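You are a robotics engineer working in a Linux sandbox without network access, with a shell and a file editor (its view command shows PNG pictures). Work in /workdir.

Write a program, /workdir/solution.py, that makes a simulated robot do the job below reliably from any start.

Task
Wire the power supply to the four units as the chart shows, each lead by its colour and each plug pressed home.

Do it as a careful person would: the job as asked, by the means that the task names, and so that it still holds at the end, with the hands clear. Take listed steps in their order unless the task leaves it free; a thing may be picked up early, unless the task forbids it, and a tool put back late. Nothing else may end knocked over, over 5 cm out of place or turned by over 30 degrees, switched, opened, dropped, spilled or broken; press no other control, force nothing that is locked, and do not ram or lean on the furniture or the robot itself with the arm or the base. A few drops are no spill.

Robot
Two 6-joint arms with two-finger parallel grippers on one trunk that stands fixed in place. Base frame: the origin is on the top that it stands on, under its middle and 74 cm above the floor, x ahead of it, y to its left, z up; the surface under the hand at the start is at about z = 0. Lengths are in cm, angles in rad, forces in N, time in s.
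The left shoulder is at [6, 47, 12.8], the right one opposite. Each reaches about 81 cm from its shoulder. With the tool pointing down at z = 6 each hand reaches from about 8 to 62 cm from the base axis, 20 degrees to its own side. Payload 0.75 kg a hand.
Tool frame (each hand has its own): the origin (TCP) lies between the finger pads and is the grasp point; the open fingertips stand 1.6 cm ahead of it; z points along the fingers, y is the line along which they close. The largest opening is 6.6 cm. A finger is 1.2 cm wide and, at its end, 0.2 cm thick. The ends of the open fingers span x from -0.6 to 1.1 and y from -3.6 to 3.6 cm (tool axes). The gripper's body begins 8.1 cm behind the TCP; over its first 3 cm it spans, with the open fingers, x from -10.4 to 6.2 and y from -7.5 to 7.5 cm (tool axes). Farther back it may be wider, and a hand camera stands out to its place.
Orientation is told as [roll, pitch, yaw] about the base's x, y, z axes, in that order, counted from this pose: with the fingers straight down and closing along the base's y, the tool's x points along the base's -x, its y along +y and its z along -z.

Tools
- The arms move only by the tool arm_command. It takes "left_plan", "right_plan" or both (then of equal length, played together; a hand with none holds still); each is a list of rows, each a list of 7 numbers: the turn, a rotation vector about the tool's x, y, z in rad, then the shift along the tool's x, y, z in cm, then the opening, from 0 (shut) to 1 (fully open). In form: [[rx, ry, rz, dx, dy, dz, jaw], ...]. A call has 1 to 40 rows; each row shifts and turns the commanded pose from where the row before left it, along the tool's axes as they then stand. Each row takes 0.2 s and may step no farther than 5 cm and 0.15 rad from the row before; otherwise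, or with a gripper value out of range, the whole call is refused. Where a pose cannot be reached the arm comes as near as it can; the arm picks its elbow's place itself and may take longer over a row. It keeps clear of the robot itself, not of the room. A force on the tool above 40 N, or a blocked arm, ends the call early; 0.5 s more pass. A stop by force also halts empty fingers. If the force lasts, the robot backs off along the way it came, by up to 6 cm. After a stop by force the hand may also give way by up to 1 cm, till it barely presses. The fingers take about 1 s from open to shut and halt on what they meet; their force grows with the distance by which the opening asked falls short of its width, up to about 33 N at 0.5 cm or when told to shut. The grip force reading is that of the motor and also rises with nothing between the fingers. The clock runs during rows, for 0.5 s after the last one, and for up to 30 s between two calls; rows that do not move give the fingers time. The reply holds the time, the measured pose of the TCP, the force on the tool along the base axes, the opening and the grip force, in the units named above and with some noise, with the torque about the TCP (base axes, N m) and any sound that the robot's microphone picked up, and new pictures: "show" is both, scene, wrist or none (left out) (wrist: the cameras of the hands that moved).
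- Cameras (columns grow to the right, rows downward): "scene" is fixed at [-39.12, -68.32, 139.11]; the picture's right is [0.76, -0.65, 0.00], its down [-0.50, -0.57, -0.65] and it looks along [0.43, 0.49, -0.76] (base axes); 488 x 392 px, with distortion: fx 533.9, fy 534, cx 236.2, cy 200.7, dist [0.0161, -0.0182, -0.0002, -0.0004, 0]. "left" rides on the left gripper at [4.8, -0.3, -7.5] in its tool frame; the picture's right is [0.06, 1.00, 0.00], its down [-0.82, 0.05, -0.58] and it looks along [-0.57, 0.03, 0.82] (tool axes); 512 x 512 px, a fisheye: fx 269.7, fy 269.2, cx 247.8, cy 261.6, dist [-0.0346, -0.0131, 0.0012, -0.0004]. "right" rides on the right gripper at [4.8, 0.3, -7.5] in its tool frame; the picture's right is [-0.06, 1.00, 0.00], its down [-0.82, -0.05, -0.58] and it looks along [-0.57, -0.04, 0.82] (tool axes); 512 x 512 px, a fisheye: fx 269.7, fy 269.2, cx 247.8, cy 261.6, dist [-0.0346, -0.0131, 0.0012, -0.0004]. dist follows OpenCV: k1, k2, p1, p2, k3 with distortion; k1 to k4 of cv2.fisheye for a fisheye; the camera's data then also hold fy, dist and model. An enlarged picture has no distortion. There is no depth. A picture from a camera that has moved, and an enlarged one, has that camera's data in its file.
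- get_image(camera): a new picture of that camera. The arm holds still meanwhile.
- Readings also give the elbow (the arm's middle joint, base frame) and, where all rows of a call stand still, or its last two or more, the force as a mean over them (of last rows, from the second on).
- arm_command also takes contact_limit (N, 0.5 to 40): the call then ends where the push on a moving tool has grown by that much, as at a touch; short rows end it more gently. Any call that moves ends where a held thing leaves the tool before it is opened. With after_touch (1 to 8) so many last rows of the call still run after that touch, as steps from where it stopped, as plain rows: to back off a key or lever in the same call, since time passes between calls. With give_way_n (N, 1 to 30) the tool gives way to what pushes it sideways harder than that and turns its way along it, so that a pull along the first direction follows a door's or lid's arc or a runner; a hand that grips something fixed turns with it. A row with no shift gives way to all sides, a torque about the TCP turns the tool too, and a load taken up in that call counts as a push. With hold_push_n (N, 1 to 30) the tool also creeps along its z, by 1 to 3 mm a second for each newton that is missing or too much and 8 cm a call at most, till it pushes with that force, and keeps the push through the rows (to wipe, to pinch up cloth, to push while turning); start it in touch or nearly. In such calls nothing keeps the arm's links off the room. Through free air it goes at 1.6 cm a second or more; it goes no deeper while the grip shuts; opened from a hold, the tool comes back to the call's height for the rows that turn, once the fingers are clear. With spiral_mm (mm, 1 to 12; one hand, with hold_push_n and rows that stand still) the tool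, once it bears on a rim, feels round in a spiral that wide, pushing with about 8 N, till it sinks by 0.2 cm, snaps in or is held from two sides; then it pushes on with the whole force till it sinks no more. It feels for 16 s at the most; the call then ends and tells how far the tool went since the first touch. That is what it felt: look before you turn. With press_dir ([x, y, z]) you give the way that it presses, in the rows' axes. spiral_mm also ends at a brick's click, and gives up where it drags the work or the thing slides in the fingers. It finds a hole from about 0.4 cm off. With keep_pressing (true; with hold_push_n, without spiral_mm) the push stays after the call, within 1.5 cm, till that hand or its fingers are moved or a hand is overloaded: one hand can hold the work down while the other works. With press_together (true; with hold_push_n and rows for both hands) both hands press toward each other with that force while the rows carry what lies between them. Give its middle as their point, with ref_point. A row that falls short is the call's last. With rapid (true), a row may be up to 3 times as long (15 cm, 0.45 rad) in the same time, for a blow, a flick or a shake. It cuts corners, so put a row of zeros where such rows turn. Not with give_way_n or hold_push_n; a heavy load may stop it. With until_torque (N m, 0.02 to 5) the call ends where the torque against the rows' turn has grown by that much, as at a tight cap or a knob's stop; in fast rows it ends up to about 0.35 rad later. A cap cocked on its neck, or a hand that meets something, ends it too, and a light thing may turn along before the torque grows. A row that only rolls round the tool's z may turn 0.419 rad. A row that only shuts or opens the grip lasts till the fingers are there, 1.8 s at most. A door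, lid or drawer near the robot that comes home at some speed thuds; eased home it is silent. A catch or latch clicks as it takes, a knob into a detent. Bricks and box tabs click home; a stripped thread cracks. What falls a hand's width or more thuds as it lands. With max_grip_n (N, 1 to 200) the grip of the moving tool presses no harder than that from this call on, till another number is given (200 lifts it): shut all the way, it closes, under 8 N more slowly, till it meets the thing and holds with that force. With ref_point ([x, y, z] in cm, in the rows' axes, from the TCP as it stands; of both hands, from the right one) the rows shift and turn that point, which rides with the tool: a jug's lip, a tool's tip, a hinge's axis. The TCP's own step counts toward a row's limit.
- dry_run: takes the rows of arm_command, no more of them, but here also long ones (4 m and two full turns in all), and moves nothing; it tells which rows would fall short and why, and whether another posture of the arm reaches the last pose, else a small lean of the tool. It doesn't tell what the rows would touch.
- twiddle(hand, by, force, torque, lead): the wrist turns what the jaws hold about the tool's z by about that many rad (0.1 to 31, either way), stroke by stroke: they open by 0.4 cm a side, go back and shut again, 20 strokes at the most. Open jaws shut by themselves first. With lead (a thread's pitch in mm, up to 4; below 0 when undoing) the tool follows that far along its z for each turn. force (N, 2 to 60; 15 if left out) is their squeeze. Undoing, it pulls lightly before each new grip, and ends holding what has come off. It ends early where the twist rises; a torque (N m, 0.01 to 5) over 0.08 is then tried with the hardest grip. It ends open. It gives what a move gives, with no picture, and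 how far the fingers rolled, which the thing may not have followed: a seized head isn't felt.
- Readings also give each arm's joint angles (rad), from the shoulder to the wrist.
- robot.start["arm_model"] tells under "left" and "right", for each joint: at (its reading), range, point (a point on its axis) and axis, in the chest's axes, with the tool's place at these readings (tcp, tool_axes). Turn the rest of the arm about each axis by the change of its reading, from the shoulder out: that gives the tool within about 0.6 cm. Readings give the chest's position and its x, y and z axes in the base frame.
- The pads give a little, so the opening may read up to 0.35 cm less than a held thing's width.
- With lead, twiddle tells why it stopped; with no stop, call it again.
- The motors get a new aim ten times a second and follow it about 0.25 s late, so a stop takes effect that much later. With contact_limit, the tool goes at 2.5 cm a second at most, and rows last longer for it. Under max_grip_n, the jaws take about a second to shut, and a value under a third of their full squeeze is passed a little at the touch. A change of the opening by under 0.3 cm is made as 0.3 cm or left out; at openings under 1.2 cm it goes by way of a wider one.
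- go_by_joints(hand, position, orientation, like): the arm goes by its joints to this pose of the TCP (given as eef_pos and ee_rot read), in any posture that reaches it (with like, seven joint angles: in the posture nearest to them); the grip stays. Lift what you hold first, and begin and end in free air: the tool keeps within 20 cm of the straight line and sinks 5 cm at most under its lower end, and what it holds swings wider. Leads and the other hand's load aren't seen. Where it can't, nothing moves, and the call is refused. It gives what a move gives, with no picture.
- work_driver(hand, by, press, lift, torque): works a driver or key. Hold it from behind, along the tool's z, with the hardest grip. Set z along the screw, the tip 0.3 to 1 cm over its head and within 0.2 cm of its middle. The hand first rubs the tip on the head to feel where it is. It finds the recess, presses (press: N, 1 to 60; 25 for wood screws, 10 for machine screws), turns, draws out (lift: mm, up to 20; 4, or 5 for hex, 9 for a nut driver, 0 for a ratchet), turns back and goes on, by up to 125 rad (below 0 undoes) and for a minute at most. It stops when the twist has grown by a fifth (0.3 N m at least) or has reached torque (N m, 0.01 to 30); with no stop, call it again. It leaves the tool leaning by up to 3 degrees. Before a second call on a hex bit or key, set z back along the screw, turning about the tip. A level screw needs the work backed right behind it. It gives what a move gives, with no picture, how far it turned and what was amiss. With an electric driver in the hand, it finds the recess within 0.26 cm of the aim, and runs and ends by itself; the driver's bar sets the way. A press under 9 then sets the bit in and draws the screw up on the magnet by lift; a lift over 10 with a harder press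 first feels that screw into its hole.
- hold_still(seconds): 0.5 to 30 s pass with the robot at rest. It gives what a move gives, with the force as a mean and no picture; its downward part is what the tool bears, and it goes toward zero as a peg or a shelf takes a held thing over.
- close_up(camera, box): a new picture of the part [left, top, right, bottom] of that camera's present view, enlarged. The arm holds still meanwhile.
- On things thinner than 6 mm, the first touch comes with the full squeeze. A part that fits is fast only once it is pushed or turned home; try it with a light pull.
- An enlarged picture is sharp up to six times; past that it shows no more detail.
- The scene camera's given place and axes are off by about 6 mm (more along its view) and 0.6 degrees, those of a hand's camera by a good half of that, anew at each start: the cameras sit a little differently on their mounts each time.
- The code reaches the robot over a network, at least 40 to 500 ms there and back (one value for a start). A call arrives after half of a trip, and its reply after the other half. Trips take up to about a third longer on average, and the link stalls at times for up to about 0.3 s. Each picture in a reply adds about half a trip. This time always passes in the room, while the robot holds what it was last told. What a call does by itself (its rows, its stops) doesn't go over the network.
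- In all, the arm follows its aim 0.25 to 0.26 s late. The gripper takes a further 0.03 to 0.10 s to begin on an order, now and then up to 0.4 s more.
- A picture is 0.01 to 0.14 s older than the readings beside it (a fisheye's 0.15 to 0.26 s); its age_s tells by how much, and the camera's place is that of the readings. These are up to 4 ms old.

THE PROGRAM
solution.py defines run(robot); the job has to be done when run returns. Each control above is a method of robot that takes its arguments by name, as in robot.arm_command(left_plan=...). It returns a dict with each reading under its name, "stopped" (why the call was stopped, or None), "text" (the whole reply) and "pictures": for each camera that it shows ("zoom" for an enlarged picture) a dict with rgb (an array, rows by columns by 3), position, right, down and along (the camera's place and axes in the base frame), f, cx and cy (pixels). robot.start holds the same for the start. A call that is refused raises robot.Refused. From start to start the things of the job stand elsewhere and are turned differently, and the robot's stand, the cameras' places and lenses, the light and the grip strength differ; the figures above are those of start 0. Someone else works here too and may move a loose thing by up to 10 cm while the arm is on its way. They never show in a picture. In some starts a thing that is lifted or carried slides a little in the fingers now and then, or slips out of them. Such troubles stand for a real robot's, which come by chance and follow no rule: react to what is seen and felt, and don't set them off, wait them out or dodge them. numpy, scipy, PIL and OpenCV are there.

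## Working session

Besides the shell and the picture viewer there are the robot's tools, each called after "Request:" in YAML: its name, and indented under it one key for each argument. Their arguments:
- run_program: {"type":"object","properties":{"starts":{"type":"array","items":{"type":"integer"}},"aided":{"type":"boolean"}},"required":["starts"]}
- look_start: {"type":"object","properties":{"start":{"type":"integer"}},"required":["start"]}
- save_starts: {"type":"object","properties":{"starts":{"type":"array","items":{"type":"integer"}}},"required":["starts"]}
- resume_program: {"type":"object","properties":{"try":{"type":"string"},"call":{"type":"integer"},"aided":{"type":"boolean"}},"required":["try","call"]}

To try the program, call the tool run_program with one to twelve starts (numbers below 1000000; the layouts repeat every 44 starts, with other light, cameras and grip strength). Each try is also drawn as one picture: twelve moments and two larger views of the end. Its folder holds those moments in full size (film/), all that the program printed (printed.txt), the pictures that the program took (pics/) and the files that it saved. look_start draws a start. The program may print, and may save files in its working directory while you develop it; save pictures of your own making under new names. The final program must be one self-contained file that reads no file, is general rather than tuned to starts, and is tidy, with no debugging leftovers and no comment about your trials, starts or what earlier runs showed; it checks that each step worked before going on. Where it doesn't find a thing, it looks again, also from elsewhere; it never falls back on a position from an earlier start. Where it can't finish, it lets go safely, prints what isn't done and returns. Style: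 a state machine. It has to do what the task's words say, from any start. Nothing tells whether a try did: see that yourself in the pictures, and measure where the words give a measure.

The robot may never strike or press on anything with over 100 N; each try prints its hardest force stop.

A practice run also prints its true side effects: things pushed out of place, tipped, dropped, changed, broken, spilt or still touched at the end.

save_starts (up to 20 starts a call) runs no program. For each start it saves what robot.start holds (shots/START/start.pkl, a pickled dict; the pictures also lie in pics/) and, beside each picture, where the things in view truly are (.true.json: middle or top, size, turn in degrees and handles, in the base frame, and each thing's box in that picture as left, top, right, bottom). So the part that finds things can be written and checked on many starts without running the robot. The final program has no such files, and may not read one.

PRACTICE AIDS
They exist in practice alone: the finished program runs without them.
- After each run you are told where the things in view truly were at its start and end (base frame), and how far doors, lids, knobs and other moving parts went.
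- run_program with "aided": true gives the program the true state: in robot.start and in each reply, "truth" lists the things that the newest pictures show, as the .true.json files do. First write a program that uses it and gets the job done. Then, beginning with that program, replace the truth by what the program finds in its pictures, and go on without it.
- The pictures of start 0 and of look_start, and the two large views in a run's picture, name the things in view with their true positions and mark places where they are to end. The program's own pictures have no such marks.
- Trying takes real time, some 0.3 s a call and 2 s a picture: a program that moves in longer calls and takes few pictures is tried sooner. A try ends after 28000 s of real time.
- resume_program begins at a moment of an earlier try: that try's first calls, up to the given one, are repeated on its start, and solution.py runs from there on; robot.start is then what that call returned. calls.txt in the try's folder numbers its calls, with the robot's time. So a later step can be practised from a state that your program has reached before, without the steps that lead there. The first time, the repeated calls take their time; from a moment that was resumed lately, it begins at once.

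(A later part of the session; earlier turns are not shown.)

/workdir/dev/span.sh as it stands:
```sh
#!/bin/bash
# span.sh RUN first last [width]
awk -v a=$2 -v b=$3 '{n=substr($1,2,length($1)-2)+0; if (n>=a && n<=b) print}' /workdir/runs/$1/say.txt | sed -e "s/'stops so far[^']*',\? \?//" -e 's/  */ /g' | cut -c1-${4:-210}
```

```bash
cd /workdir; for r in 062_start145 062_start13 062_start79; do echo $r; grep -E "plan (left|right)|SETBACK|raised|base (up|down)|heave|== (lower|relay)|snag|traced" runs/$r/say.txt | sed -e 's/  */ /g' | cut -c1-170 | head -48; done
```

```text
062_start145
[83] traced 3333300000000000033333333333 under 12 foot 1.4
[83] plan right -70 cost 11.8 red [ 34.43 -13.67 0.57] (array([ 19.08, -17.89, 0.64]), -175) LIFT left [ 9.9 -2.44 4.94]
[106] !! SETBACK pick the fingers did not close on the red plug alone []
[124] traced 3333333333310000000000133333 under 12 foot 1.2
[124] plan right -70 cost 11.5 red [ 34.06 -13.16 0.7 ] (array([ 19.09, -17.9 , 0.64]), -175) LIFT left [ 9.9 -2.44 4.94]
[159] !! SETBACK pick the red plug keeps moving away []
[177] traced 3333333333310000000000133333 under 12 foot 1.2
[177] plan right -70 cost 11.5 red [ 34.05 -13.14 0.71] (array([ 19.07, -17.88, 0.64]), -175) LIFT left [ 9.9 -2.44 4.94]
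[221] heave [34.94 -2.45 4.91] [ -5.3 13.5 -17.8] [([38.7, 7.5, 2.3], -96.0, 0)]
[223] heave [34.95 -2.43 4.92] [ -2. 0.8 -18.7] [([38.7, 7.5, 2.3], -96.0, 0)]
[225] heave [34.96 -2.43 5.04] [ -5.7 9.9 -23.6] [([38.7, 7.5, 2.4], -96.0, 0)]
[227] heave [35.01 -2.44 5.21] [ -0.8 -3.4 -22.6] [([38.7, 7.5, 2.4], -96.0, 1)]
[229] heave [35.32 -2.54 5.55] [ -2.2 3.7 -26.4] [([38.9, 7.4, 2.6], -95.0, 1)]
[231] heave [35.38 -2.57 5.55] [ 0.9 -7.8 -25. ] [([38.9, 7.3, 2.6], -95.0, 1)]
[233] heave [35.59 -2.67 5.79] [ -1.2 1.2 -28.2] [([39.0, 7.3, 2.7], -95.0, 2)]
[235] heave [35.77 -2.71 5.92] [ 2. -7.6 -27.5] [([39.1, 7.2, 2.8], -94.0, 2)]
[235] raised [ 0.79 -0.46 0.91] [2.0, -7.6, -27.5] 5.59
[236] base up [([39.1, 7.2, 2.8], -94.0, 2)] TRUE [34.0, -7.4, 0.7] y113 t90 [32.5, -12.8, 2.2] y115 t92
[236] == relay red t=409 wall=469
[236] !! SETBACK relay the right arm has no free way []
[236] == lower_base red t=409 wall=472
[241] base down [([39.1, 7.2, 2.6], -94.0, 1)] TRUE [33.9, -7.2, 0.6] y114 t90 [32.5, -12.8, 2.2] y115 t92
[255] heave [35.69 -2.82 5.12] [ -4.8 10.4 -11.7] [([39.1, 7.2, 2.6], -94.0, 1)]
[257] heave [35.7 -2.83 5.13] [ 3.3 -9.9 -12.2] [([39.1, 7.2, 2.6], -94.0, 1)]
[259] heave [35.9 -2.89 5.34] [ -7.5 18.2 -23.7] [([39.2, 7.1, 2.7], -94.0, 2)]
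[261] heave [35.9 -2.89 5.34] [ 0.1 -1.4 -20.9] [([39.2, 7.1, 2.7], -94.0, 2)]
[263] heave [35.94 -2.89 5.53] [ -3.3 6.1 -23.9] [([39.3, 7.1, 2.8], -93.0, 2)]
[265] heave [36.3 -3. 5.9] [ -1.8 5.5 -25.2] [([39.4, 7.0, 3.0], -93.0, 3)]
[267] heave [36.44 -3.05 5.94] [ 4.2 -8.3 -23.9] [([39.5, 7.0, 3.0], -92.0, 3)]
[269] heave [36.8 -3.17 6.19] [ -0.1 0.9 -28.4] [([39.7, 6.9, 3.2], -91.0, 4)]
[269] raised [ 1.2 -0.63 1.33] [-0.1, 0.9, -28.4] 5.62
[270] base up [([39.7, 6.9, 3.2], -91.0, 4)] TRUE [32.2, -6.2, 0.7] y97 t90 [32.5, -12.8, 2.2] y115 t92
[270] == relay red t=456 wall=577
[270] !! SETBACK relay the right arm has no free way []
[270] == lower_base red t=456 wall=580
[275] base down [([39.1, 7.1, 2.5], -94.0, 1)] TRUE [33.6, -12.4, 0.7] y133 t90 [32.5, -12.8, 2.2] y115 t92
[289] heave [35.93 -2.98 5.58] [ 0.4 0. -13.3] [([39.2, 7.1, 2.5], -94.0, 1)]
[291] heave [36.2 -3.09 5.81] [ 0.9 -1.2 -16.7] [([39.3, 7.0, 2.6], -93.0, 1)]
[293] heave [36.22 -3.1 5.81] [ -5.3 10.8 -21.5] [([39.3, 7.0, 2.6], -93.0, 1)]
[295] heave [36.37 -3.11 6.13] [ -6.3 13.9 -23.5] [([39.4, 6.9, 2.8], -93.0, 2)]
[297] heave [36.45 -3.14 6.12] [ 3.8 -12.1 -20.8] [([39.5, 6.9, 2.8], -92.0, 2)]
[298] !! SETBACK raise_base the left arm was stopped ['stopped in row 4 (left hand): the held thing left the tool; the commanded pose is now the measured one']
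[302] == lower_base red t=505 wall=690
[305] base down [([39.6, 6.7, 2.3], -92.0, 0)] TRUE [33.3, -12.4, 0.7] y135 t90 [34.9, -15.1, 0.7] y127 t90
[321] traced 3333333333200000000000333333 under 11 foot -1.8
[328] plan left 58 cost 7.6 yellow [32.76 32.58 0.47] HEATER 
062_start13
[83] traced 3333333333320000000000233333 under 12 foot 0.9
[83] plan right 105 cost 10.0 red [ 34.28 -13.8 0.65] (array([ 18.94, -18.01, 0.64]), -150) LIFT left [ 9.9 -2.44 4.94]
[123] heave [34.78 -2.55 5.02] [-5.5 9.5 -9.2] [([38.7, 7.4, 2.3], -96.0, 0)]
[125] heave [34.79 -2.55 5.01] [ -0.5 0.8 -14.5] [([38.7, 7.4, 2.3], -96.0, 0)]
[127] heave [34.9 -2.61 5.15] [ -4.4 10.5 -21.3] [([38.8, 7.4, 2.4], -96.0, 0)]
[129] heave [34.94 -2.63 5.22] [ -6. 11.6 -24. ] [([38.8, 7.4, 2.4], -96.0, 0)]
[131] heave [35.03 -2.62 5.39] [ -3.1 3.9 -23.6] [([38.8, 7.4, 2.5], -95.0, 1)]
[133] heave [35.21 -2.69 5.64] [ 3.4 -10.4 -22.4] [([39.0, 7.3, 2.6], -95.0, 1)]
[135] heave [35.36 -2.78 5.65] [ 3.1 -6.7 -24. ] [([39.0, 7.2, 2.6], -95.0, 1)]
[137] heave [35.65 -2.88 5.91] [ 5.4 -10.4 -24.1] [([39.2, 7.1, 2.7], -94.0, 2)]
[138] !! SETBACK raise_base the left arm was stopped ['stopped in row 2 (left hand): the held thing left the tool; the commanded pose is now the measured one']
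[138] == lower_base red t=202 wall=239
[139] base down [([39.4, 6.9, 2.5], -93.0, 1)] TRUE [33.0, -8.4, 0.7] y106 t90 [33.6, -13.4, 2.9] y117 t92
[154] heave [36.09 -3.31 5.41] [ -8.4 17.5 -15.5] [([39.4, 6.9, 2.5], -93.0, 1)]
[156] heave [36.08 -3.32 5.52] [ -7.8 14.2 -19.4] [([39.4, 6.9, 2.6], -93.0, 1)]
[158] heave [36.08 -3.31 5.52] [ 0.9 -3.7 -19.1] [([39.4, 6.9, 2.6], -93.0, 1)]
[160] heave [36.11 -3.28 5.65] [ -6.4 11.5 -22.6] [([39.4, 6.9, 2.6], -93.0, 1)]
[162] heave [36.09 -3.29 5.75] [ -5. 7.7 -23. ] [([39.4, 6.9, 2.6], -93.0, 1)]
[163] !! SETBACK raise_base the left arm was stopped ['stopped in row 1 (left hand): the held thing left the tool; the commanded pose is now the measured one']
[163] == lower_base red t=224 wall=283
[167] base down [([39.4, 6.9, 2.5], -93.0, 1)] TRUE [33.0, -8.4, 0.7] y106 t90 [33.6, -13.4, 2.9] y117 t92
[182] heave [36.13 -3.34 5.1 ] [ -4.4 7.8 -13.9] [([39.4, 6.9, 2.5], -93.0, 1)]
[184] heave [36.13 -3.33 5.13] [ -2.2 2.2 -15.5] [([39.4, 6.9, 2.5], -93.0, 1)]
[186] heave [36.57 -3.46 5.72] [ 2. -1.9 -18.9] [([39.7, 6.8, 2.8], -92.0, 2)]
[188] heave [36.77 -3.55 5.75] [ 4.9 -9.5 -18.7] [([39.8, 6.7, 2.8], -91.0, 2)]
[190] heave [37.05 -3.63 6.04] [ 3.7 -5.9 -20.1] [([40.0, 6.6, 2.9], -90.0, 3)]
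[190] raised [ 0.65 -0.47 -0.22] [3.7, -5.9, -20.1] 5.62
[191] base up [([40.0, 6.6, 2.9], -90.0, 3)] TRUE [33.0, -8.3, 0.7] y106 t90 [33.6, -13.4, 2.9] y117 t92
[191] == relay red t=248 wall=332
[198] == lower_base red t=259 wall=356
[204] base down [([39.4, 6.8, 2.3], -93.0, 0)] TRUE [20.0, -6.3, 0.7] y67 t90 [19.1, -18.1, 0.7] y111 t90
[210] plan right 52 cost 5.0 red [ 18.89 -18.19 0.91] LAMP 
062_start79
[83] traced 3333333000000000000113333333 under 15 foot 1.6
[83] plan right 90 cost 4.8 red [18.74 2.27 0.65] (array([ 8.73, -14.36, 0.64]), -135) LIFT left [-9.9 -7.9 5. ]
[111] heave [28.72 22.77 5.03] [ 0.2 -0.5 -12.4] [([37.1, 13.1, 2.3], -90.0, 0)]
[113] heave [28.73 22.78 5.03] [ -1.5 1.9 -18.4] [([37.1, 13.1, 2.3], -90.0, 0)]
[115] heave [28.73 22.78 5.03] [ -1.5 2.6 -19.8] [([37.1, 13.1, 2.3], -90.0, 0)]
[117] heave [28.75 22.78 5.1 ] [ -0.9 1.3 -24.2] [([37.1, 13.1, 2.3], -90.0, 0)]
[119] heave [28.83 22.81 5.2 ] [ -2.1 1.5 -24.3] [([37.1, 13.1, 2.4], -90.0, 1)]
[121] heave [28.9 22.83 5.33] [ -4.6 4.3 -23.4] [([37.2, 13.1, 2.5], -90.0, 1)]
[123] heave [28.94 22.83 5.43] [ -4.5 5.4 -24.9] [([37.2, 13.1, 2.5], -90.0, 1)]
[125] heave [29.07 22.8 5.69] [ -3.9 4. -25.1] [([37.3, 13.0, 2.6], -91.0, 2)]
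[127] heave [29.3 22.67 6.04] [ -4. 4. -25.6] [([37.4, 12.9, 2.7], -90.0, 2)]
[129] heave [29.54 22.64 6.43] [ -4.6 5.3 -24.9] [([37.5, 12.9, 2.8], -91.0, 3)]
[131] heave [29.65 22.66 6.8 ] [ -2.8 3.1 -24. ] [([37.5, 12.9, 3.0], -91.0, 4)]
[131] raised [ 0.7 -0.17 1.97] [-2.8, 3.1, -24.0] 5.6
[132] base up [([37.5, 12.9, 3.0], -91.0, 4)] TRUE [18.6, 1.9, 2.8] y96 t91 [19.2, -1.8, 0.7] y96 t90
[132] == relay red t=202 wall=233
[138] == lower_base red t=213 wall=253
[144] base down [([37.4, 12.8, 2.3], -90.0, 0)] TRUE [9.1, -14.0, 0.7] y132 t87 [8.0, -8.8, 0.7] y75 t90
[150] plan right 52 cost 5.5 red [ 9.02 -14.13 0.78] LAMP 
```

```bash
cd /workdir && cat src/65_planner.py | sed -n 1,230p
```

```text
# ---------------------------------------------------------------- planning for one arm

# A grasp's angle lies between the fingers and the plug's pin, which then points to the camera's side.
SEATING_ANGLES = rad([28, 36, 44, 52, 58, 64])
CARRYING_ANGLES = rad([40, 52, 70, 90, 105, -70, -90, -105])
NARROW_OPENING, PINCH_OPENING, FULL_OPENING = 1.9, 2.6, 6.6
FINGERTIP, APPROACH, BACK_OFF, RELIEF_GRIP, HOVER, TETHER = 1.6, 7.0, 4.0, -2.05, 3.7, 20.0
# A plug on a taut cord cannot rise where it is, but can cross over the other leads in a dome this high.
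DOMES = (0, 6, 12)
Grasp = namedtuple("Grasp", "cost pose angle opening")


def by_cost(option):
    return option[0]


def stacked(poses):
    return np.array([pose.R for pose in poses]), np.array([pose.p for pose in poses])


def grasp_pose(plug, closing, angle, opening=PINCH_OPENING):
    """The tool round the plug, closing about along the given line, as deep as what it rests on lets it go."""
    y = unit(closing - (closing @ plug.axis) * plug.axis)
    if abs(plug.axis[2]) < 0.6 and abs(y[2]) < 0.2:
        flat = unit(np.cross(UP, plug.axis))
        y = flat * np.sign(flat @ y)
    z = np.cos(angle) * plug.axis + np.sin(angle) * np.cross(plug.axis, y)
    R = np.column_stack([np.cross(y, z), y, z])
    middle = plug.at(-0.15)
    lowest = middle[2] - plug.floor + min(-0.6 * R[2, 0], 0.8 * R[2, 0]) - abs(y[2]) * opening / 2
    depth = np.clip((lowest + 0.1) / max(-z[2], 0.1), 0.0, 0.55)
    return Pose(R, middle - (FINGERTIP - depth) * z)


def lying_grasp(angle):
    """The grasp of a plug that lies on the table at the origin, pointing along x, and that plug as it is held."""
    plug = Plug(BODY_RADIUS * UP, [1, 0, 0])
    pose = grasp_pose(plug, np.array([0, -np.sign(angle), 0]), angle)
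    return pose, plug.moved(pose.inverse())


def grasp_angle(held):
    return np.arctan2(held.axis[0], held.axis[2])


def bite(held):
    """How far the fingertips' corners reach beyond the held plug's axis."""
    onward = np.sign(held.axis[0]) * np.cross(held.axis, [0.0, 1.0, 0.0])
    return np.max((FINGER_HULL[:2] - held.centre) @ onward)


def held_by_relief(angle):
    """The plug in the tool's frame with the fingertips round its strain relief, where they bear on its shoulder."""
    axis = np.array([np.sin(angle), 0.0, np.cos(angle)])
    return Plug(np.array([0.45, 0.0, 1.3]) - RELIEF_GRIP * axis, axis)


def seating_pose(held, plug, turned):
    """The tool's pose, near the axes turned, that puts the held plug (tool frame) where plug is."""
    R = turn_onto(turned @ held.axis, plug.axis) @ turned
    return Pose(R, plug.centre - R @ held.centre)


def cord_side(R):
    """The level direction in which the cord leaves a hand that holds a plug with its pin to the camera's side."""
    return unit(np.cross(R[..., 1], UP))


def winding_cost(angle):
    """A cord that is drawn this far round from the cord's side wraps the fingers and hides the pin."""
    return np.clip((np.abs(angle) - rad(60)) / rad(40), 0, 4) ** 2


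def carrying_cost(anchor, start, start_side, end, end_side):
    """The cost of the winding that a cord tied at anchor gets on the direct way from start to end."""
    swing = wrapped(heading_of(anchor - end) - heading_of(anchor - start))
    wound = wrapped(heading_of(anchor - start) - heading_of(start_side)) + swing \
        - wrapped(heading_of(end_side) - heading_of(start_side))
    return winding_cost(wound) + 0.3 * winding_cost(swing)


def tether_cost(anchor, R, p, held):
    """The cost of a way for a plug whose cord ends at anchor.

    An anchor above the base's top is a seated plug, which must not be pulled at. Its cord stands in an arch, which
    the gripper's rail would pick up if the hand turned low down."""
    seated, stretch = anchor[2] > TOP + 2, norm(p + R @ held.at(RELIEF_END) - anchor, axis=1)
    if seated and stretch.max() > max(TETHER + 3, stretch[0] + 0.5):
        return np.inf
    sides = np.unwrap(heading_of(held.axis[0] * cord_side(R)))
    wound = np.unwrap(wrapped(heading_of(anchor - p) - sides))
    return np.clip(stretch - TETHER + 1, 0, None).sum() + winding_cost(wound).max() \
        + seated * np.abs(np.diff(sides)) @ np.clip((anchor[2] + 10 - p[1:, 2]) / 5, 0, 1.5)


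class Planner:
    """Rates tool poses and ways between them for one arm; the lower a cost the better, inf is impossible."""

    def __init__(self, room, kinematics):
        self.room, self.kinematics = room, kinematics

    def slack(self, R, p):
        """How far the arm is from being stretched, from a joint's end and from a straight wrist; 1 is ample."""
        q, _, _, spare = self.kinematics.solve(R, p)
        to_limit = np.minimum(q - self.kinematics.low, self.kinematics.high - q).min(axis=-1)
        return np.stack([(spare - 1.2) / 6.5, (to_limit - 0.06) / 0.35, (q[..., 4] - 0.15) / 0.45], axis=-1)

    def strain(self, R, p):
        slack = self.slack(R, p)
        return np.where(slack.min(axis=-1) > 0.1, 1.5 * np.sum(np.clip(1 - slack, 0, 1) ** 2, axis=-1), np.inf)

    def _balls(self, R, p, opening, held):
        balls = hand_balls(opening, held)
        _, elbow, wrist, _ = self.kinematics.solve(R, p)
        forearm = wrist[:, None] + np.array([0.2, 0.4, 0.6, 0.8])[:, None] * (elbow - wrist)[:, None]
        centres = np.concatenate([p[:, None] + np.einsum("nij,bj->nbi", R, balls[:, :3]), forearm], axis=1)
        return centres, np.r_[balls[:, 3], [FOREARM_RADIUS] * 4]

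    def clearance(self, R, p, opening, held=None, but=None):
        """How far the hand stays from hard things; the fingers' ends alone may reach the table or the base's top."""
        centres, radii = self._balls(R, p, opening, held)
        centres[..., 2] += np.where(radii < 1.0, np.where(centres[..., 2] > TOP - 0.3, 0.7, 0.0), 0.0)
        above = centres[..., 2] + np.where(radii < 1.0, 1.0, 0.0)
        return (np.minimum(self.room.distance(centres, but), above) - radii).min(axis=1)

    def drop(self, pose, opening, held):
        """How far the hand can sink from pose before it or the held plug meets something."""
        depths = np.arange(0.0, pose.p[2] + 1, 0.5)
        gaps = self.clearance(*stacked([pose.shifted(-depth * UP) for depth in depths]), opening, held)
        return depths[np.argmax(gaps < 1.5)]

    def brushing(self, R, p, opening, cords):
        """Roughly how many cm of the cords the hand would push aside."""
        raised = np.concatenate([cord[cord[:, 2] > 1.5] for cord in cords] + [np.zeros((0, 3))])
        if not len(raised):
            return np.zeros(len(p))
        centres, radii = self._balls(R, p, opening, None)
        gaps = (cdist(centres.reshape(-1, 3), raised).reshape(len(p), -1, len(raised)) - radii[:, None]).min(axis=1)
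        return np.clip(1 - gaps / 2, 0, 1.5).sum(axis=1)

    def cost(self, R, p, opening=PINCH_OPENING, cords=(), but=None, room=0.25):
        total = self.strain(R, p)
        able = np.isfinite(total)
        if able.any():
            spare = self.clearance(R[able], p[able], opening, but=but) - room
            total[able] += np.where(spare > 0, 1 / (0.3 + np.clip(spare, 0, 3)), np.inf) \
                + 0.27 * self.brushing(R[able], p[able], opening, cords)
        return total

    def allows(self, pose, opening, but=None):
        """Whether a pose that has come about unplanned will just do."""
        R, p = stacked([pose])
        return self.slack(R, p).min() > 0 and self.clearance(R, p, opening, but=but)[0] > -0.15

    def _with_access(self, R, p, shifts, opening, cords, but):
        """The cost of poses that the hand also has to reach from the shifted ones."""
        costs = self.cost(R, p, opening, cords, but)
        for shift in shifts:
            able = np.isfinite(costs)
            if able.any():
                costs[able] += 0.3 * self.cost(R[able], (p + shift)[able], opening, cords, but)
        return costs

    def grasp_costs(self, R, p, opening=PINCH_OPENING, but=None):
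        return self._with_access(R, p, (-APPROACH * R[..., 2], 5 * UP), opening, self.room.cords(), but)

    def lying_costs(self, places, headings, angle):
        """The cost of that grasp for plugs lying at the places."""
        pose, spins = lying_grasp(angle)[0], turns_about(UP, headings)
        return self.grasp_costs(spins @ pose.R, places + spins @ pose.p)

    def grasps(self, plug, angles):
        """The best grasp of the plug at each of the angles that has one."""
        flat, other = across(plug.axis)
        closings = [np.cos(a) * flat + np.sin(a) * other for a in np.arange(24) * np.pi / 12]

        def best(angle, opening):
            poses = [grasp_pose(plug, closing, angle, opening) for closing in closings]
            R, p = stacked(poses)
            bites = np.array([bite(plug.moved(pose.inverse())) for pose in poses])
            lowest = p[:, 2] + FINGERTIP * R[:, 2, 2] - np.abs(R[:, 2, 1]) * opening / 2
            usable = (lowest > plug.floor - 0.2) & (bites > min(0.3, plug.centre[2])) & (R[:, 2, 2] < -0.35)
            costs = np.where(usable, 2 * np.abs(R[:, 2, 1]) + 10 * np.clip(0.6 - bites, 0, None), np.inf)
            if usable.any():
                costs[usable] += self.grasp_costs(R[usable], p[usable], opening, plug.centre)
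            return Grasp(costs.min() + PINCH_OPENING - opening, poses[costs.argmin()], angle, opening)

        found = [min(best(angle, PINCH_OPENING), best(angle, NARROW_OPENING), key=by_cost) for angle in angles]
        return [grasp for grasp in found if np.isfinite(grasp.cost)]

    def seatings(self, number, held, partner=None):
        """Costs, axes and places of the tool, all round the socket, with the held plug pressed home.

        A plug that stands under the fingers hides the socket from the hand's camera."""
        home = self.room.home(number)
        R = turns_about(UP, np.arange(36) * np.pi / 18) @ turn_onto(held.axis, -UP)
        p = home.centre - R @ held.centre
        cords = self.room.cords() + ([] if partner is None else [cord_between(home, self.room.home(partner))])
        costs = self._with_access(R, p, (2 * HOVER * UP, -APPROACH * R[..., 2]), PINCH_OPENING, cords, home.centre)
        for other in set(self.room.seated) - {number}:
            way = self.room.socket(number) - self.room.socket(other)
            costs += 12 * (norm(way) < 8) * np.clip(1.5 - angle_between(way, cord_side(R)) / rad(15), 0, 1)
        return costs, R, p

    def rakes(self, number, side):
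        """Costs, poses and directions for drawing the fingertips over the top toward side, astride the seated plug."""
        home, options = self.room.home(number), []
        for skew, flip, pitch in itertools.product(rad([-30, -15, 0, 15, 30]), (0, np.pi), rad([-20, -10, 0, 10, 20])):
            R, way = tool_axes(heading_of(side) + skew + flip, pitch), level(heading_of(side) + skew)
            pose = Pose(R, home.at(BODY_FRONT - 0.7 * abs(pitch)) - (1.2 + abs(skew)) * way - FINGERTIP * R[:, 2])
            cost = self.grasp_costs(*stacked([pose]), PINCH_OPENING, home.centre)[0] + 4 * abs(skew) + 6 * abs(pitch)
            options += [(cost, pose, way)] if np.isfinite(cost) else []
        return options

    def retreat(self, pose):
        """The shift that takes the open fingers off a plug: along them if it can, so that no cord stays hooked."""
        back, inward = -pose.R[:, 2], unit((self.kinematics.shoulder - pose.p) * [1, 1, 0])
        shifts = np.array([BACK_OFF * back + 0.5 * UP, 2 * back + 3 * UP, 4 * UP + inward, 3 * (UP + inward)])
        return shifts[np.argmax(np.isfinite(self.strain(np.array([pose.R] * len(shifts)), pose.p + shifts)))]

    def way_up(self, pose, opening, least):
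        """The shift that lifts the hand at least so far and out from among the cords, or as far as the arm can."""
        rises = np.arange(0.0, 17.0, 2.0)
        R, p = stacked([self._raised(pose.R, pose.p, pose.p[2] + rise) for rise in rises])
        clear = (self.brushing(R, p, opening, self.room.cords()) < 1) & (rises >= least)
        return p[np.argmax(clear | np.r_[np.isinf(self.strain(R, p))[1:], True])] - pose.p

    def sidesteps(self, pose, opening, moment, blocked):
```

```bash
cd /workdir && sed -n 230,325p src/65_planner.py; sed -n 1,146p src/60_room.py
```

```text
    def sidesteps(self, pose, opening, moment, blocked):
        """Free shifts that slacken a cord which hangs on the hand with that moment; the likeliest to shed it first."""
        shifts = 8 * level(np.arange(8) * np.pi / 4) - 2 * UP
        levers, exits = np.moveaxis(HOOKS @ pose.R.T, 1, 0)
        slack = np.abs(self.room.spare_cord(pose.p + levers) - 1.5).min(axis=1, initial=CORD_LENGTH)
        doubts = 0.3 * slack + angle_between(np.cross(levers, -UP), moment * [1, 1, 0])
        R = np.array([pose.R] * len(shifts))
        costs = (doubts + 3 * angle_between(shifts[:, None], -exits)).min(axis=1) \
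            + 0.2 * sum(self.cost(R, pose.p + share * shifts, opening, room=0.0) for share in (0.5, 1)) \
            + sum(5 * (norm(shifts - shift, axis=1) < 1) for shift in blocked)
        return shifts[np.argsort(costs)[:np.isfinite(costs).sum()]]

    def _leg(self, start, end, style):
        """Tool poses from start to end: straight, by the joints, or straight but turned as by the joints."""
        q0, q1 = (self.kinematics.solve(pose.R, pose.p)[0] for pose in (start, end))
        offset = start.offset_to(end)
        count = int(max(norm(offset[:3]) / 3, norm(offset[3:]) / 0.13,
                        0 if style == "straight" else np.abs(q1 - q0).max() / 0.13)) + 1
        shares = np.arange(1, count + 1) / count
        if style == "straight":
            return [start.nudged(offset * share) for share in shares]
        swung = [self.kinematics.forward(q0 + (q1 - q0) * share)[0] for share in shares[:-1]] + [end]
        if style == "joints":
            return swung
        return [Pose(pose.R, start.p + offset[:3] * share) for pose, share in zip(swung, shares)]

    def _raised(self, R, p, height):
        """The pose lifted to that height, and drawn in toward the shoulder where the arm is too short for that."""
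        if height <= p[2]:
            return Pose(R, p)
        p = np.array([p[0], p[1], height])
        lacking = max(0.0, 3.0 - self.kinematics.solve(R, p)[3])
        return Pose(R, p + 1.5 * lacking * unit((self.kinematics.shoulder - p) * [1, 1, 0]))

    def _ways(self, start, goal, heights, bulge):
        """Ways that rise to one of the heights, cross with that bulge and come down; the hand may turn as it rises."""
        def crossing(first):
            poses = self._leg(first, last, style)
            shares = np.sin(np.linspace(0, np.pi, len(poses) + 1)[1:])
            return [pose.shifted(share * bulge) for pose, share in zip(poses, shares)] \
                + self._leg(last, goal, "straight")

        clear = start.shifted(4 * UP)
        for height, style in itertools.product(heights, ("straight", "turned", "joints")):
            above, last = self._raised(start.R, start.p, height), self._raised(goal.R, goal.p, height)
            yield self._leg(start, above, "straight") + crossing(above)
            if height > clear.p[2] + 4:
                for R in (goal.R, turn_onto(start.R[:, 2], -UP) @ start.R):
                    above = self._raised(R, start.p, height)
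                    yield self._leg(start, clear, "straight") + self._leg(clear, above, style) + crossing(above)

    def route(self, start, goal, opening, held=None, anchor=None, heights=(0, 12, 15, 19, 24, 30, 36), bulge=0.0):
        """The best free way from start to goal, with the held plug's cord ending at anchor; None if there is none.

        Open fingers would hook a finished lead, so they keep from sweeping wherever its cord could reach."""
        ends = self.clearance(*stacked([start, goal]), opening, held)
        if ends[1] < -0.5:
            return None
        cords, best, least = self.room.cords(), None, np.inf
        bulges = np.array([(bulge, 0.0, dome) for dome in ((0,) if anchor is None else DOMES)])
        for poses in itertools.chain(*(self._ways(start, goal, heights, each) for each in bulges)):
            R, p = stacked([start] + poses)
            slack, steps = self.slack(R, p), np.diff(self.kinematics.solve(R, p)[0], axis=0)
            if np.any(slack < np.minimum(slack[0], 0) - 0.03) or np.abs(steps).max() > 0.45:
                continue
            needed = np.minimum(1.2, np.minimum(ends[0] + 0.1 * norm(p - start.p, axis=1),
                                                ends[1] + 0.1 * norm(p - goal.p, axis=1)) - 0.4)
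            gaps = self.clearance(R, p, opening, held)
            if np.any(gaps < needed):
                continue
            sweeps = norm(np.diff(p[:, :2], axis=0), axis=1) + 12 * norm(np.diff(R, axis=0), axis=(1, 2))
            cost = 0.1 * len(poses) + 0.06 * np.sum(np.clip(4 - gaps, 0, 4) ** 2) \
                + self.brushing(R[1:], p[1:], opening, cords) @ (0.1 + 0.15 * sweeps)
            if anchor is not None:
                cost += tether_cost(anchor, R, p, held)
            if held is None:
                cost += 0.3 * (self.room.spare_cord(p[1:] + FINGERTIP * R[1:, :, 2]) > -3).any(axis=1) @ sweeps
            if cost < least:
                best, least = poses, cost
        if best is None and bulge < 10:
            return self.route(start, goal, opening, held, anchor, heights, bulge + 6)
        return best

    def viewpoints(self, start, target, distance, mount, taken=(), pitches=(42, 20, 0, -20)):
        """Costs and tool poses that show target from that far, unlike the sight lines taken; the handiest first."""
        sight = np.array([-np.sin(rad(18)), 0.0, np.cos(rad(18))])
        R = np.array([tool_axes(yaw, pitch) for yaw in np.arange(12) * np.pi / 6 for pitch in rad(pitches)])
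        eyes = target - distance * R @ sight
        p = eyes - R @ mount.p
        now = self.kinematics.solve(start.R, start.p)[0]
        costs = self.cost(R, p, FULL_OPENING, self.room.cords() * 3, room=2.0) \
            + 0.4 * np.abs(self.kinematics.solve(R, p)[0] - now).max(axis=1) + 0.02 * norm(p - start.p, axis=1) \
            + 3 * np.array([behind_blocks(self.room.calibration.base(), eye, target) for eye in eyes])
        for line in taken:
            costs += 6 * np.clip(1 - angle_between(target - eyes, line) / rad(35), 0, 1)
        return [(costs[k], Pose(R[k], p[k])) for k in np.argsort(costs) if np.isfinite(costs[k])]


# ---------------------------------------------------------------- what the hand must keep clear of

# Balls that fill the hand: x, y, z in tool axes and radius. A finger's y counts from its pad.
FINGER_BALLS = np.array([(x, y, z, r) for xs, y, z, r in (
    ((-0.3, 0.45), 0.05, 1.3, 0.3), ((-0.45, 0.6), 0.2, 0.45, 0.45), ((-0.7, 0.7), 0.35, -0.6, 0.65),
    ((-1.0, 0.9), 0.65, -2.0, 0.9), ((-1.4, 1.2), 1.3, -3.9, 1.25), ((-0.7, 0.6), 1.6, -6.0, 1.4)) for x in xs])
HAND_BALLS = np.array([(x, y, -8.25, 1.35) for x in (-2.2, 1.4) for y in np.linspace(-6.3, 6.3, 7)]
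                      + [(x, y, z, 1.9) for x, z in ((-9.0, -11.3), (-7.0, -12.6), (-9.2, -13.0)) for y in (-0.8, 0.8)]
                      + [(4.9, 0, -8.0, 1.45), (3.3, 0, -9.2, 1.1), (-4.5, 0, -11.0, 1.6)]
                      + [(0, 0, -11.5, 3.3), (0, 0, -15.5, 3.3), (0, 0, -20.0, 4.0)])
BULK_BALLS = np.array([(0, y, z, r) for ys, z, r in (((-2.5, 2.5), -1.0, 2.0), ((-3.5, 3.5), -5.0, 3.0),
                                                     ((-5.0, 0.0, 5.0), -8.5, 3.2)) for y in ys]
                      + [(4.5, 0, -8.0, 2.0), (-7.5, 0, -12.0, 3.8), (0, 0, -13.5, 4.0), (0, 0, -20.0, 4.5)])
FOREARM_RADIUS = 4.0
# Where a cord can hang on the hand, and which way it comes off: the camera, the rail's ends, the tail, the fingers.
HOOKS = np.array([[(4.9, 0, -8.5), (1, 0, -1)], [(0, 6.5, -8.3), (0, 1, 0)], [(0, -6.5, -8.3), (0, -1, 0)],
                  [(-9, 0, -12), (-1, 0, -0.3)], [(0, 0, -2), (0, 0, 1)]])

# This far to the right of the base's middle the bench holds things of other jobs, up to this height.
WORKPLACE_END, CLUTTER = 42.0, 10.0


def hand_balls(opening, held=None):
    balls = [(FINGER_BALLS + [0, opening / 2, 0, 0]) * [1, side, 1, 1] for side in (1, -1)] + [HAND_BALLS]
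    if held is not None:
        balls.append(np.c_[held.at(np.array([-1.8, -0.7, 0.7, 2.0])), [0.4, 0.65, 0.65, 0.3]])
    return np.vstack(balls)


def arm_bulk(kinematics, pose):
    """A few large balls round the hand and the forearm, as the other arm has to mind them."""
    _, elbow, wrist, _ = kinematics.solve(pose.R, pose.p)
    return np.vstack([np.c_[pose(BULK_BALLS[:, :3]), BULK_BALLS[:, 3]],
                      np.c_[np.linspace(wrist, elbow, 6), np.full(6, FOREARM_RADIUS)]]) + [0, 0, 0, 1.5]


def beyond(excess):
    """Distance to a solid, from how far a point lies beyond each of its faces."""
    return norm(np.maximum(excess, 0), axis=-1) + np.minimum(excess.max(axis=-1), 0)


class Room:
    """The machine base, the chart, the robot's own stands and the leads, as far as they are known."""

    def __init__(self, calibration):
        self.calibration, self.chart = calibration, None
        self.seated, self.tried_spots, self.other_arm = {}, [], np.zeros((0, 4))
        self.loose = {colour: [] for colour in HUES}
        self.stands = [(0.0, 0.0, 5.7, 10.5), (-1.0, 0.0, 3.2, 40.0)]
        for kinematics in calibration.kinematics.values():
            x, y, _ = kinematics.shoulder
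            self.stands += [(x, y, 12.0, 12.0), (x, y, 9.0, 18.0), (x - 10, y, 10.0, 10.0), (x - 19, y, 11.0, 10.0)]

    def supposing(self, colour, loose, number=None):
        """The room as it would be with that lead's loose plugs elsewhere, and one more in the socket number."""
        room = copy.copy(self)
        room.loose = {**self.loose, colour: loose}
        room.seated = self.seated if number is None else {**self.seated, number: colour}
        return room

    def beside(self, kinematics, pose):
        """The room with that arm in it, its tool at pose."""
        room = copy.copy(self)
        room.other_arm = arm_bulk(kinematics, pose)
        return room

    def socket(self, number):
        return self.calibration.base()(SOCKETS[number])

    def home(self, number):
        """A plug as it sits when it is pressed home in that socket."""
        return Plug(self.socket(number) + (PIN_TIP - HOME_DEPTH) * UP, -UP)

    def plugs(self, colour):
        return [self.home(number) for number, own in self.seated.items() if own == colour] + self.loose[colour]

    def cords(self, colours=HUES):
        """The runs that the cords may take; the arch between two seated plugs may have flopped to either side."""
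        runs = []
        for colour in colours:
            if len(self.plugs(colour)) == 2:
                run = cord_between(*self.plugs(colour))
                flops = turns_about(unit(run[-1] - run[0]), rad([-70, 0, 70]))
                runs += [run] if self.loose[colour] else list(run[0] + (run[1::2] - run[0]) @ flops)
        return runs

    def spare_cord(self, points):
        """How much cord each of the finished leads has to spare if it runs over each of the points."""
        ends = [[plug.at(RELIEF_END) for plug in self.plugs(colour)]
                for colour, count in Counter(self.seated.values()).items() if count == 2]
        return CORD_LENGTH - norm(points[:, None, None] - np.reshape(ends, (-1, 2, 3)), axis=-1).sum(axis=-1)

    def twin(self, colour, plug):
        return next((other for other in self.plugs(colour) if other is not plug), None)

    def foot_within(self, run, margin):
        """The foot of the base that stands inside the cord's loop or within margin of it; None if there is none."""
        for foot in self.calibration.base()(FEET):
            inside = cv2.pointPolygonTest(run[:, None, :2].astype(np.float32), foot[:2].tolist(), True)
            if inside > -margin and norm(run[[0, -1]] - foot, axis=1).sum() < CORD_LENGTH and run[:, 2].min() < 2:
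                return foot
        return None

    def under_plate(self, points):
        return np.all(np.abs(self.calibration.base().local(points)) < BLOCKS[1, 1], axis=-1)

    def on_bench(self, points):
        """Whether the points lie well off the left arm's stand and the bench's edges behind and beside it."""
        x, y, _ = np.moveaxis(points - self.calibration.kinematics["left"].shoulder, -1, 0)
        return (x > -2) & (y < 2) & (np.hypot(x, y) > 20)

    def to_base(self, points):
        local = self.calibration.base().local(points)[..., None, :]
        return beyond(np.maximum(BLOCKS[:, 0] - local, local - BLOCKS[:, 1])).min(axis=-1)

    def to_chart(self, points):
        """Until the chart has been seen, all the space behind the base is kept free for it."""
        chart = self.chart or self.calibration.base() @ Pose(p=[0, BLOCKS[1, 1, 1] - CHART_FRONT, 0])
        x, y, z = np.moveaxis(chart.local(points), -1, 0)
        face = np.maximum(z * np.cos(CHART_LEAN) - (y - CHART_FRONT) * np.sin(CHART_LEAN), z - CHART_HEIGHT)
        return beyond(np.stack([np.abs(x) - CHART_HALF_WIDTH * (1 if self.chart else 2), face], axis=-1))

    def to_cords(self, points, colours=HUES):
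        return cdist(points, np.concatenate(self.cords(colours) + [np.full((1, 3), 1e3)])).min(axis=1)

    def distance(self, points, but=None):
        """From the points to the nearest hard thing other than the table and the plug at the place but.

        A loose plug rolls aside, so only its core counts."""
        points = np.asarray(points, float)
        nearest = np.minimum(self.to_base(points), self.to_chart(points))
        along = self.calibration.base().local(points)[..., 0]
        nearest = np.minimum(nearest, beyond(np.stack([WORKPLACE_END - along, points[..., 2] - CLUTTER], axis=-1)))
        for x, y, radius, height in self.stands:
            excess = np.stack([norm(points[..., :2] - [x, y], axis=-1) - radius, points[..., 2] - height], axis=-1)
            nearest = np.minimum(nearest, beyond(excess))
        to_arm = cdist(points.reshape(-1, 3), self.other_arm[:, :3]) - self.other_arm[:, 3]
        nearest = np.minimum(nearest, to_arm.min(axis=1, initial=np.inf).reshape(nearest.shape))
        for plug in itertools.chain(*map(self.plugs, HUES)):
            if but is None or norm(plug.centre - but) > 1.1:
                along = np.clip((points - plug.centre) @ plug.axis, -1.7, 1.3)
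                radius = BODY_RADIUS if plug.centre[2] > TOP else 0.25
                nearest = np.minimum(nearest, norm(points - plug.at(along), axis=-1) - radius)
        return nearest
```

```bash
cd /workdir && dev/span.sh 062_start145 177 220 150 | grep -v note; dev/span.sh 062_start145 84 106 150 | grep -v note;  cat dev/pics.py | head -30
```

```text
[177] look right marks 13 tool [ 32.43 -12.87 13.8 ] resid [-0.03 -0.03 -0.03]
[177] traced 3333333333310000000000133333 under 12 foot 1.2
[177] plan right -70 cost 11.5 red [ 34.05 -13.14 0.71] (array([ 19.07, -17.88, 0.64]), -175) LIFT left [ 9.9 -2.44 4.94]
[177] == pick red t=328 wall=344
[180] loose [ 34.1 -13.32 0.64] ax[-0.93 -0.37 -0.03] s0.97 inhand [0. 0.33 8.65] F 2.3 TRUE [32.6, -9.6, 0.7] y116 t90 [34.1, -12.9, 0.7] y114 t90
[183] loose [ 34.1 -13.27 0.64] ax[-0.91 -0.4 0.02] s0.97 inhand [-0.37 -0.22 4.77] F -0.4 TRUE [32.6, -9.6, 0.7] y116 t90 [34.1, -12.9, 0.7] y114 t90
[189] loose [ 34.16 -13.27 0.64] ax[-0.92 -0.4 -0.01] s0.94 inhand [-0.29 0.16 2.06] F 6.1 TRUE [32.6, -9.6, 0.7] y116 t90 [34.1, -12.9, 0.7] y114 t90
[193] loose [ 34.15 -13.27 0.64] ax[-0.92 -0.4 -0. ] s0.95 inhand [-0.29 0.12 2.03] F 9.1 TRUE [32.6, -9.6, 0.7] y116 t90 [34.1, -12.9, 0.7] y114 t90
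[197] loose [ 34.16 -13.26 0.64] ax[-0.92 -0.4 -0.01] s0.94 inhand [-0.29 0.1 2.02] F 13.0 TRUE [32.6, -9.6, 0.7] y116 t90 [34.1, -12.9, 0.7] y114 t90
[201] loose [ 34.21 -13.27 0.64] ax[-0.92 -0.4 -0.01] s0.85 inhand [-0.26 0.09 1.96] F 13.4 TRUE [32.6, -9.6, 0.7] y116 t90 [34.1, -12.9, 0.7] y114 t9
[205] loose [ 34.21 -13.27 0.64] ax[-0.92 -0.4 -0.01] s0.96 inhand [-0.26 0.08 1.95] F 17.9 TRUE [32.6, -9.6, 0.7] y116 t90 [34.1, -12.9, 0.7] y114 t9
[206] grip 0.0 1.08 [ 35.34 -13.91 1.8 ]
[207] picked 1.08 [-0.26 0. 1.95] ax[-0.94 -0. 0.33] s0.00
[208] base before [([38.7, 7.4, 2.3], -96.0, 0)] TRUE [33.2, -9.0, 0.7] y119 t90 [32.7, -12.8, 2.2] y115 t92
[208] == raise_base red t=373 wall=401
[211] look left marks 17 tool [35.01 -2.24 11.93] resid [-0.01 -0.04 0.02]
[214] look left marks 12 tool [35.09 -2.61 8.37] resid [-0.01 -0.02 -0.03]
[219] grip 0.0 5.59 [34.98 -2.47 4.91]
[86] loose [ 34.54 -13.88 0.64] ax[-0.91 -0.41 -0.01] s0.97 inhand [-0.09 0.25 8.6 ] F 1.0 TRUE [32.6, -9.6, 0.7] y116 t90 [34.4, -13.4, 0.7] y116 t90
[89] loose [ 34.5 -13.83 0.64] ax[-0.91 -0.41 -0.01] s0.97 inhand [-0.28 -0.69 4.33] F -5.0 TRUE [32.6, -9.6, 0.7] y116 t90 [34.4, -13.4, 0.7] y116 t9
[92] loose [ 34.49 -13.83 0.64] ax[-0.92 -0.4 -0.03] s0.97 inhand [-0.15 -0.03 3.22] F -5.2 TRUE [32.6, -9.6, 0.7] y116 t90 [34.4, -13.4, 0.7] y116 t9
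[97] loose [ 34.55 -13.83 0.64] ax[-0.9 -0.43 -0.01] s0.94 inhand [-0.11 0.06 1.99] F -3.3 TRUE [32.6, -9.6, 0.7] y116 t90 [34.4, -13.4, 0.7] y116 t90
[101] loose [ 34.45 -13.62 0.64] ax[-0.9 -0.44 0. ] s0.96 inhand [0.05 0.48 2.01] F 1.5 TRUE [32.6, -9.6, 0.7] y116 t90 [34.3, -13.2, 0.6] y116 t90
[105] loose [ 34.46 -13.71 0.64] ax[-0.9 -0.43 -0. ] s0.96 inhand [-0.09 0.31 1.77] F 2.6 TRUE [32.6, -9.6, 0.7] y116 t90 [34.3, -13.3, 0.7] y116 t90
[106] grip 0.0 0.0 [ 35.73 -14.29 2.02]
[106] !! SETBACK pick the fingers did not close on the red plug alone []
[106] == recover red t=213 wall=212
# python dev/pics.py run cols size idx...   -> tmp/m.png of the pictures of these calls (1-based)
exec(open('/workdir/dev/load.py').read())
d=pickle.load(open(f'/workdir/runs/{sys.argv[1]}/log.pkl','rb'))[1]; ims=[]
for i in map(int,sys.argv[4:]):
    for c,p in d[i-1][2]['pictures'].items():
        im=cv2.imdecode(p['rgb'],1)[...,::-1].copy(); im=cv2.resize(im,(int(sys.argv[3]),)*2,interpolation=cv2.INTER_AREA)
        cv2.putText(im,f'{i} {c}',(4,16),0,.55,(255,255,255),2); ims.append(im)
cols=int(sys.argv[2])
while len(ims)%cols: ims.append(0*ims[0])
cv2.imwrite('/workdir/tmp/m.png',np.vstack([np.hstack(ims[i:i+cols]) for i in range(0,len(ims),cols)]))
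```

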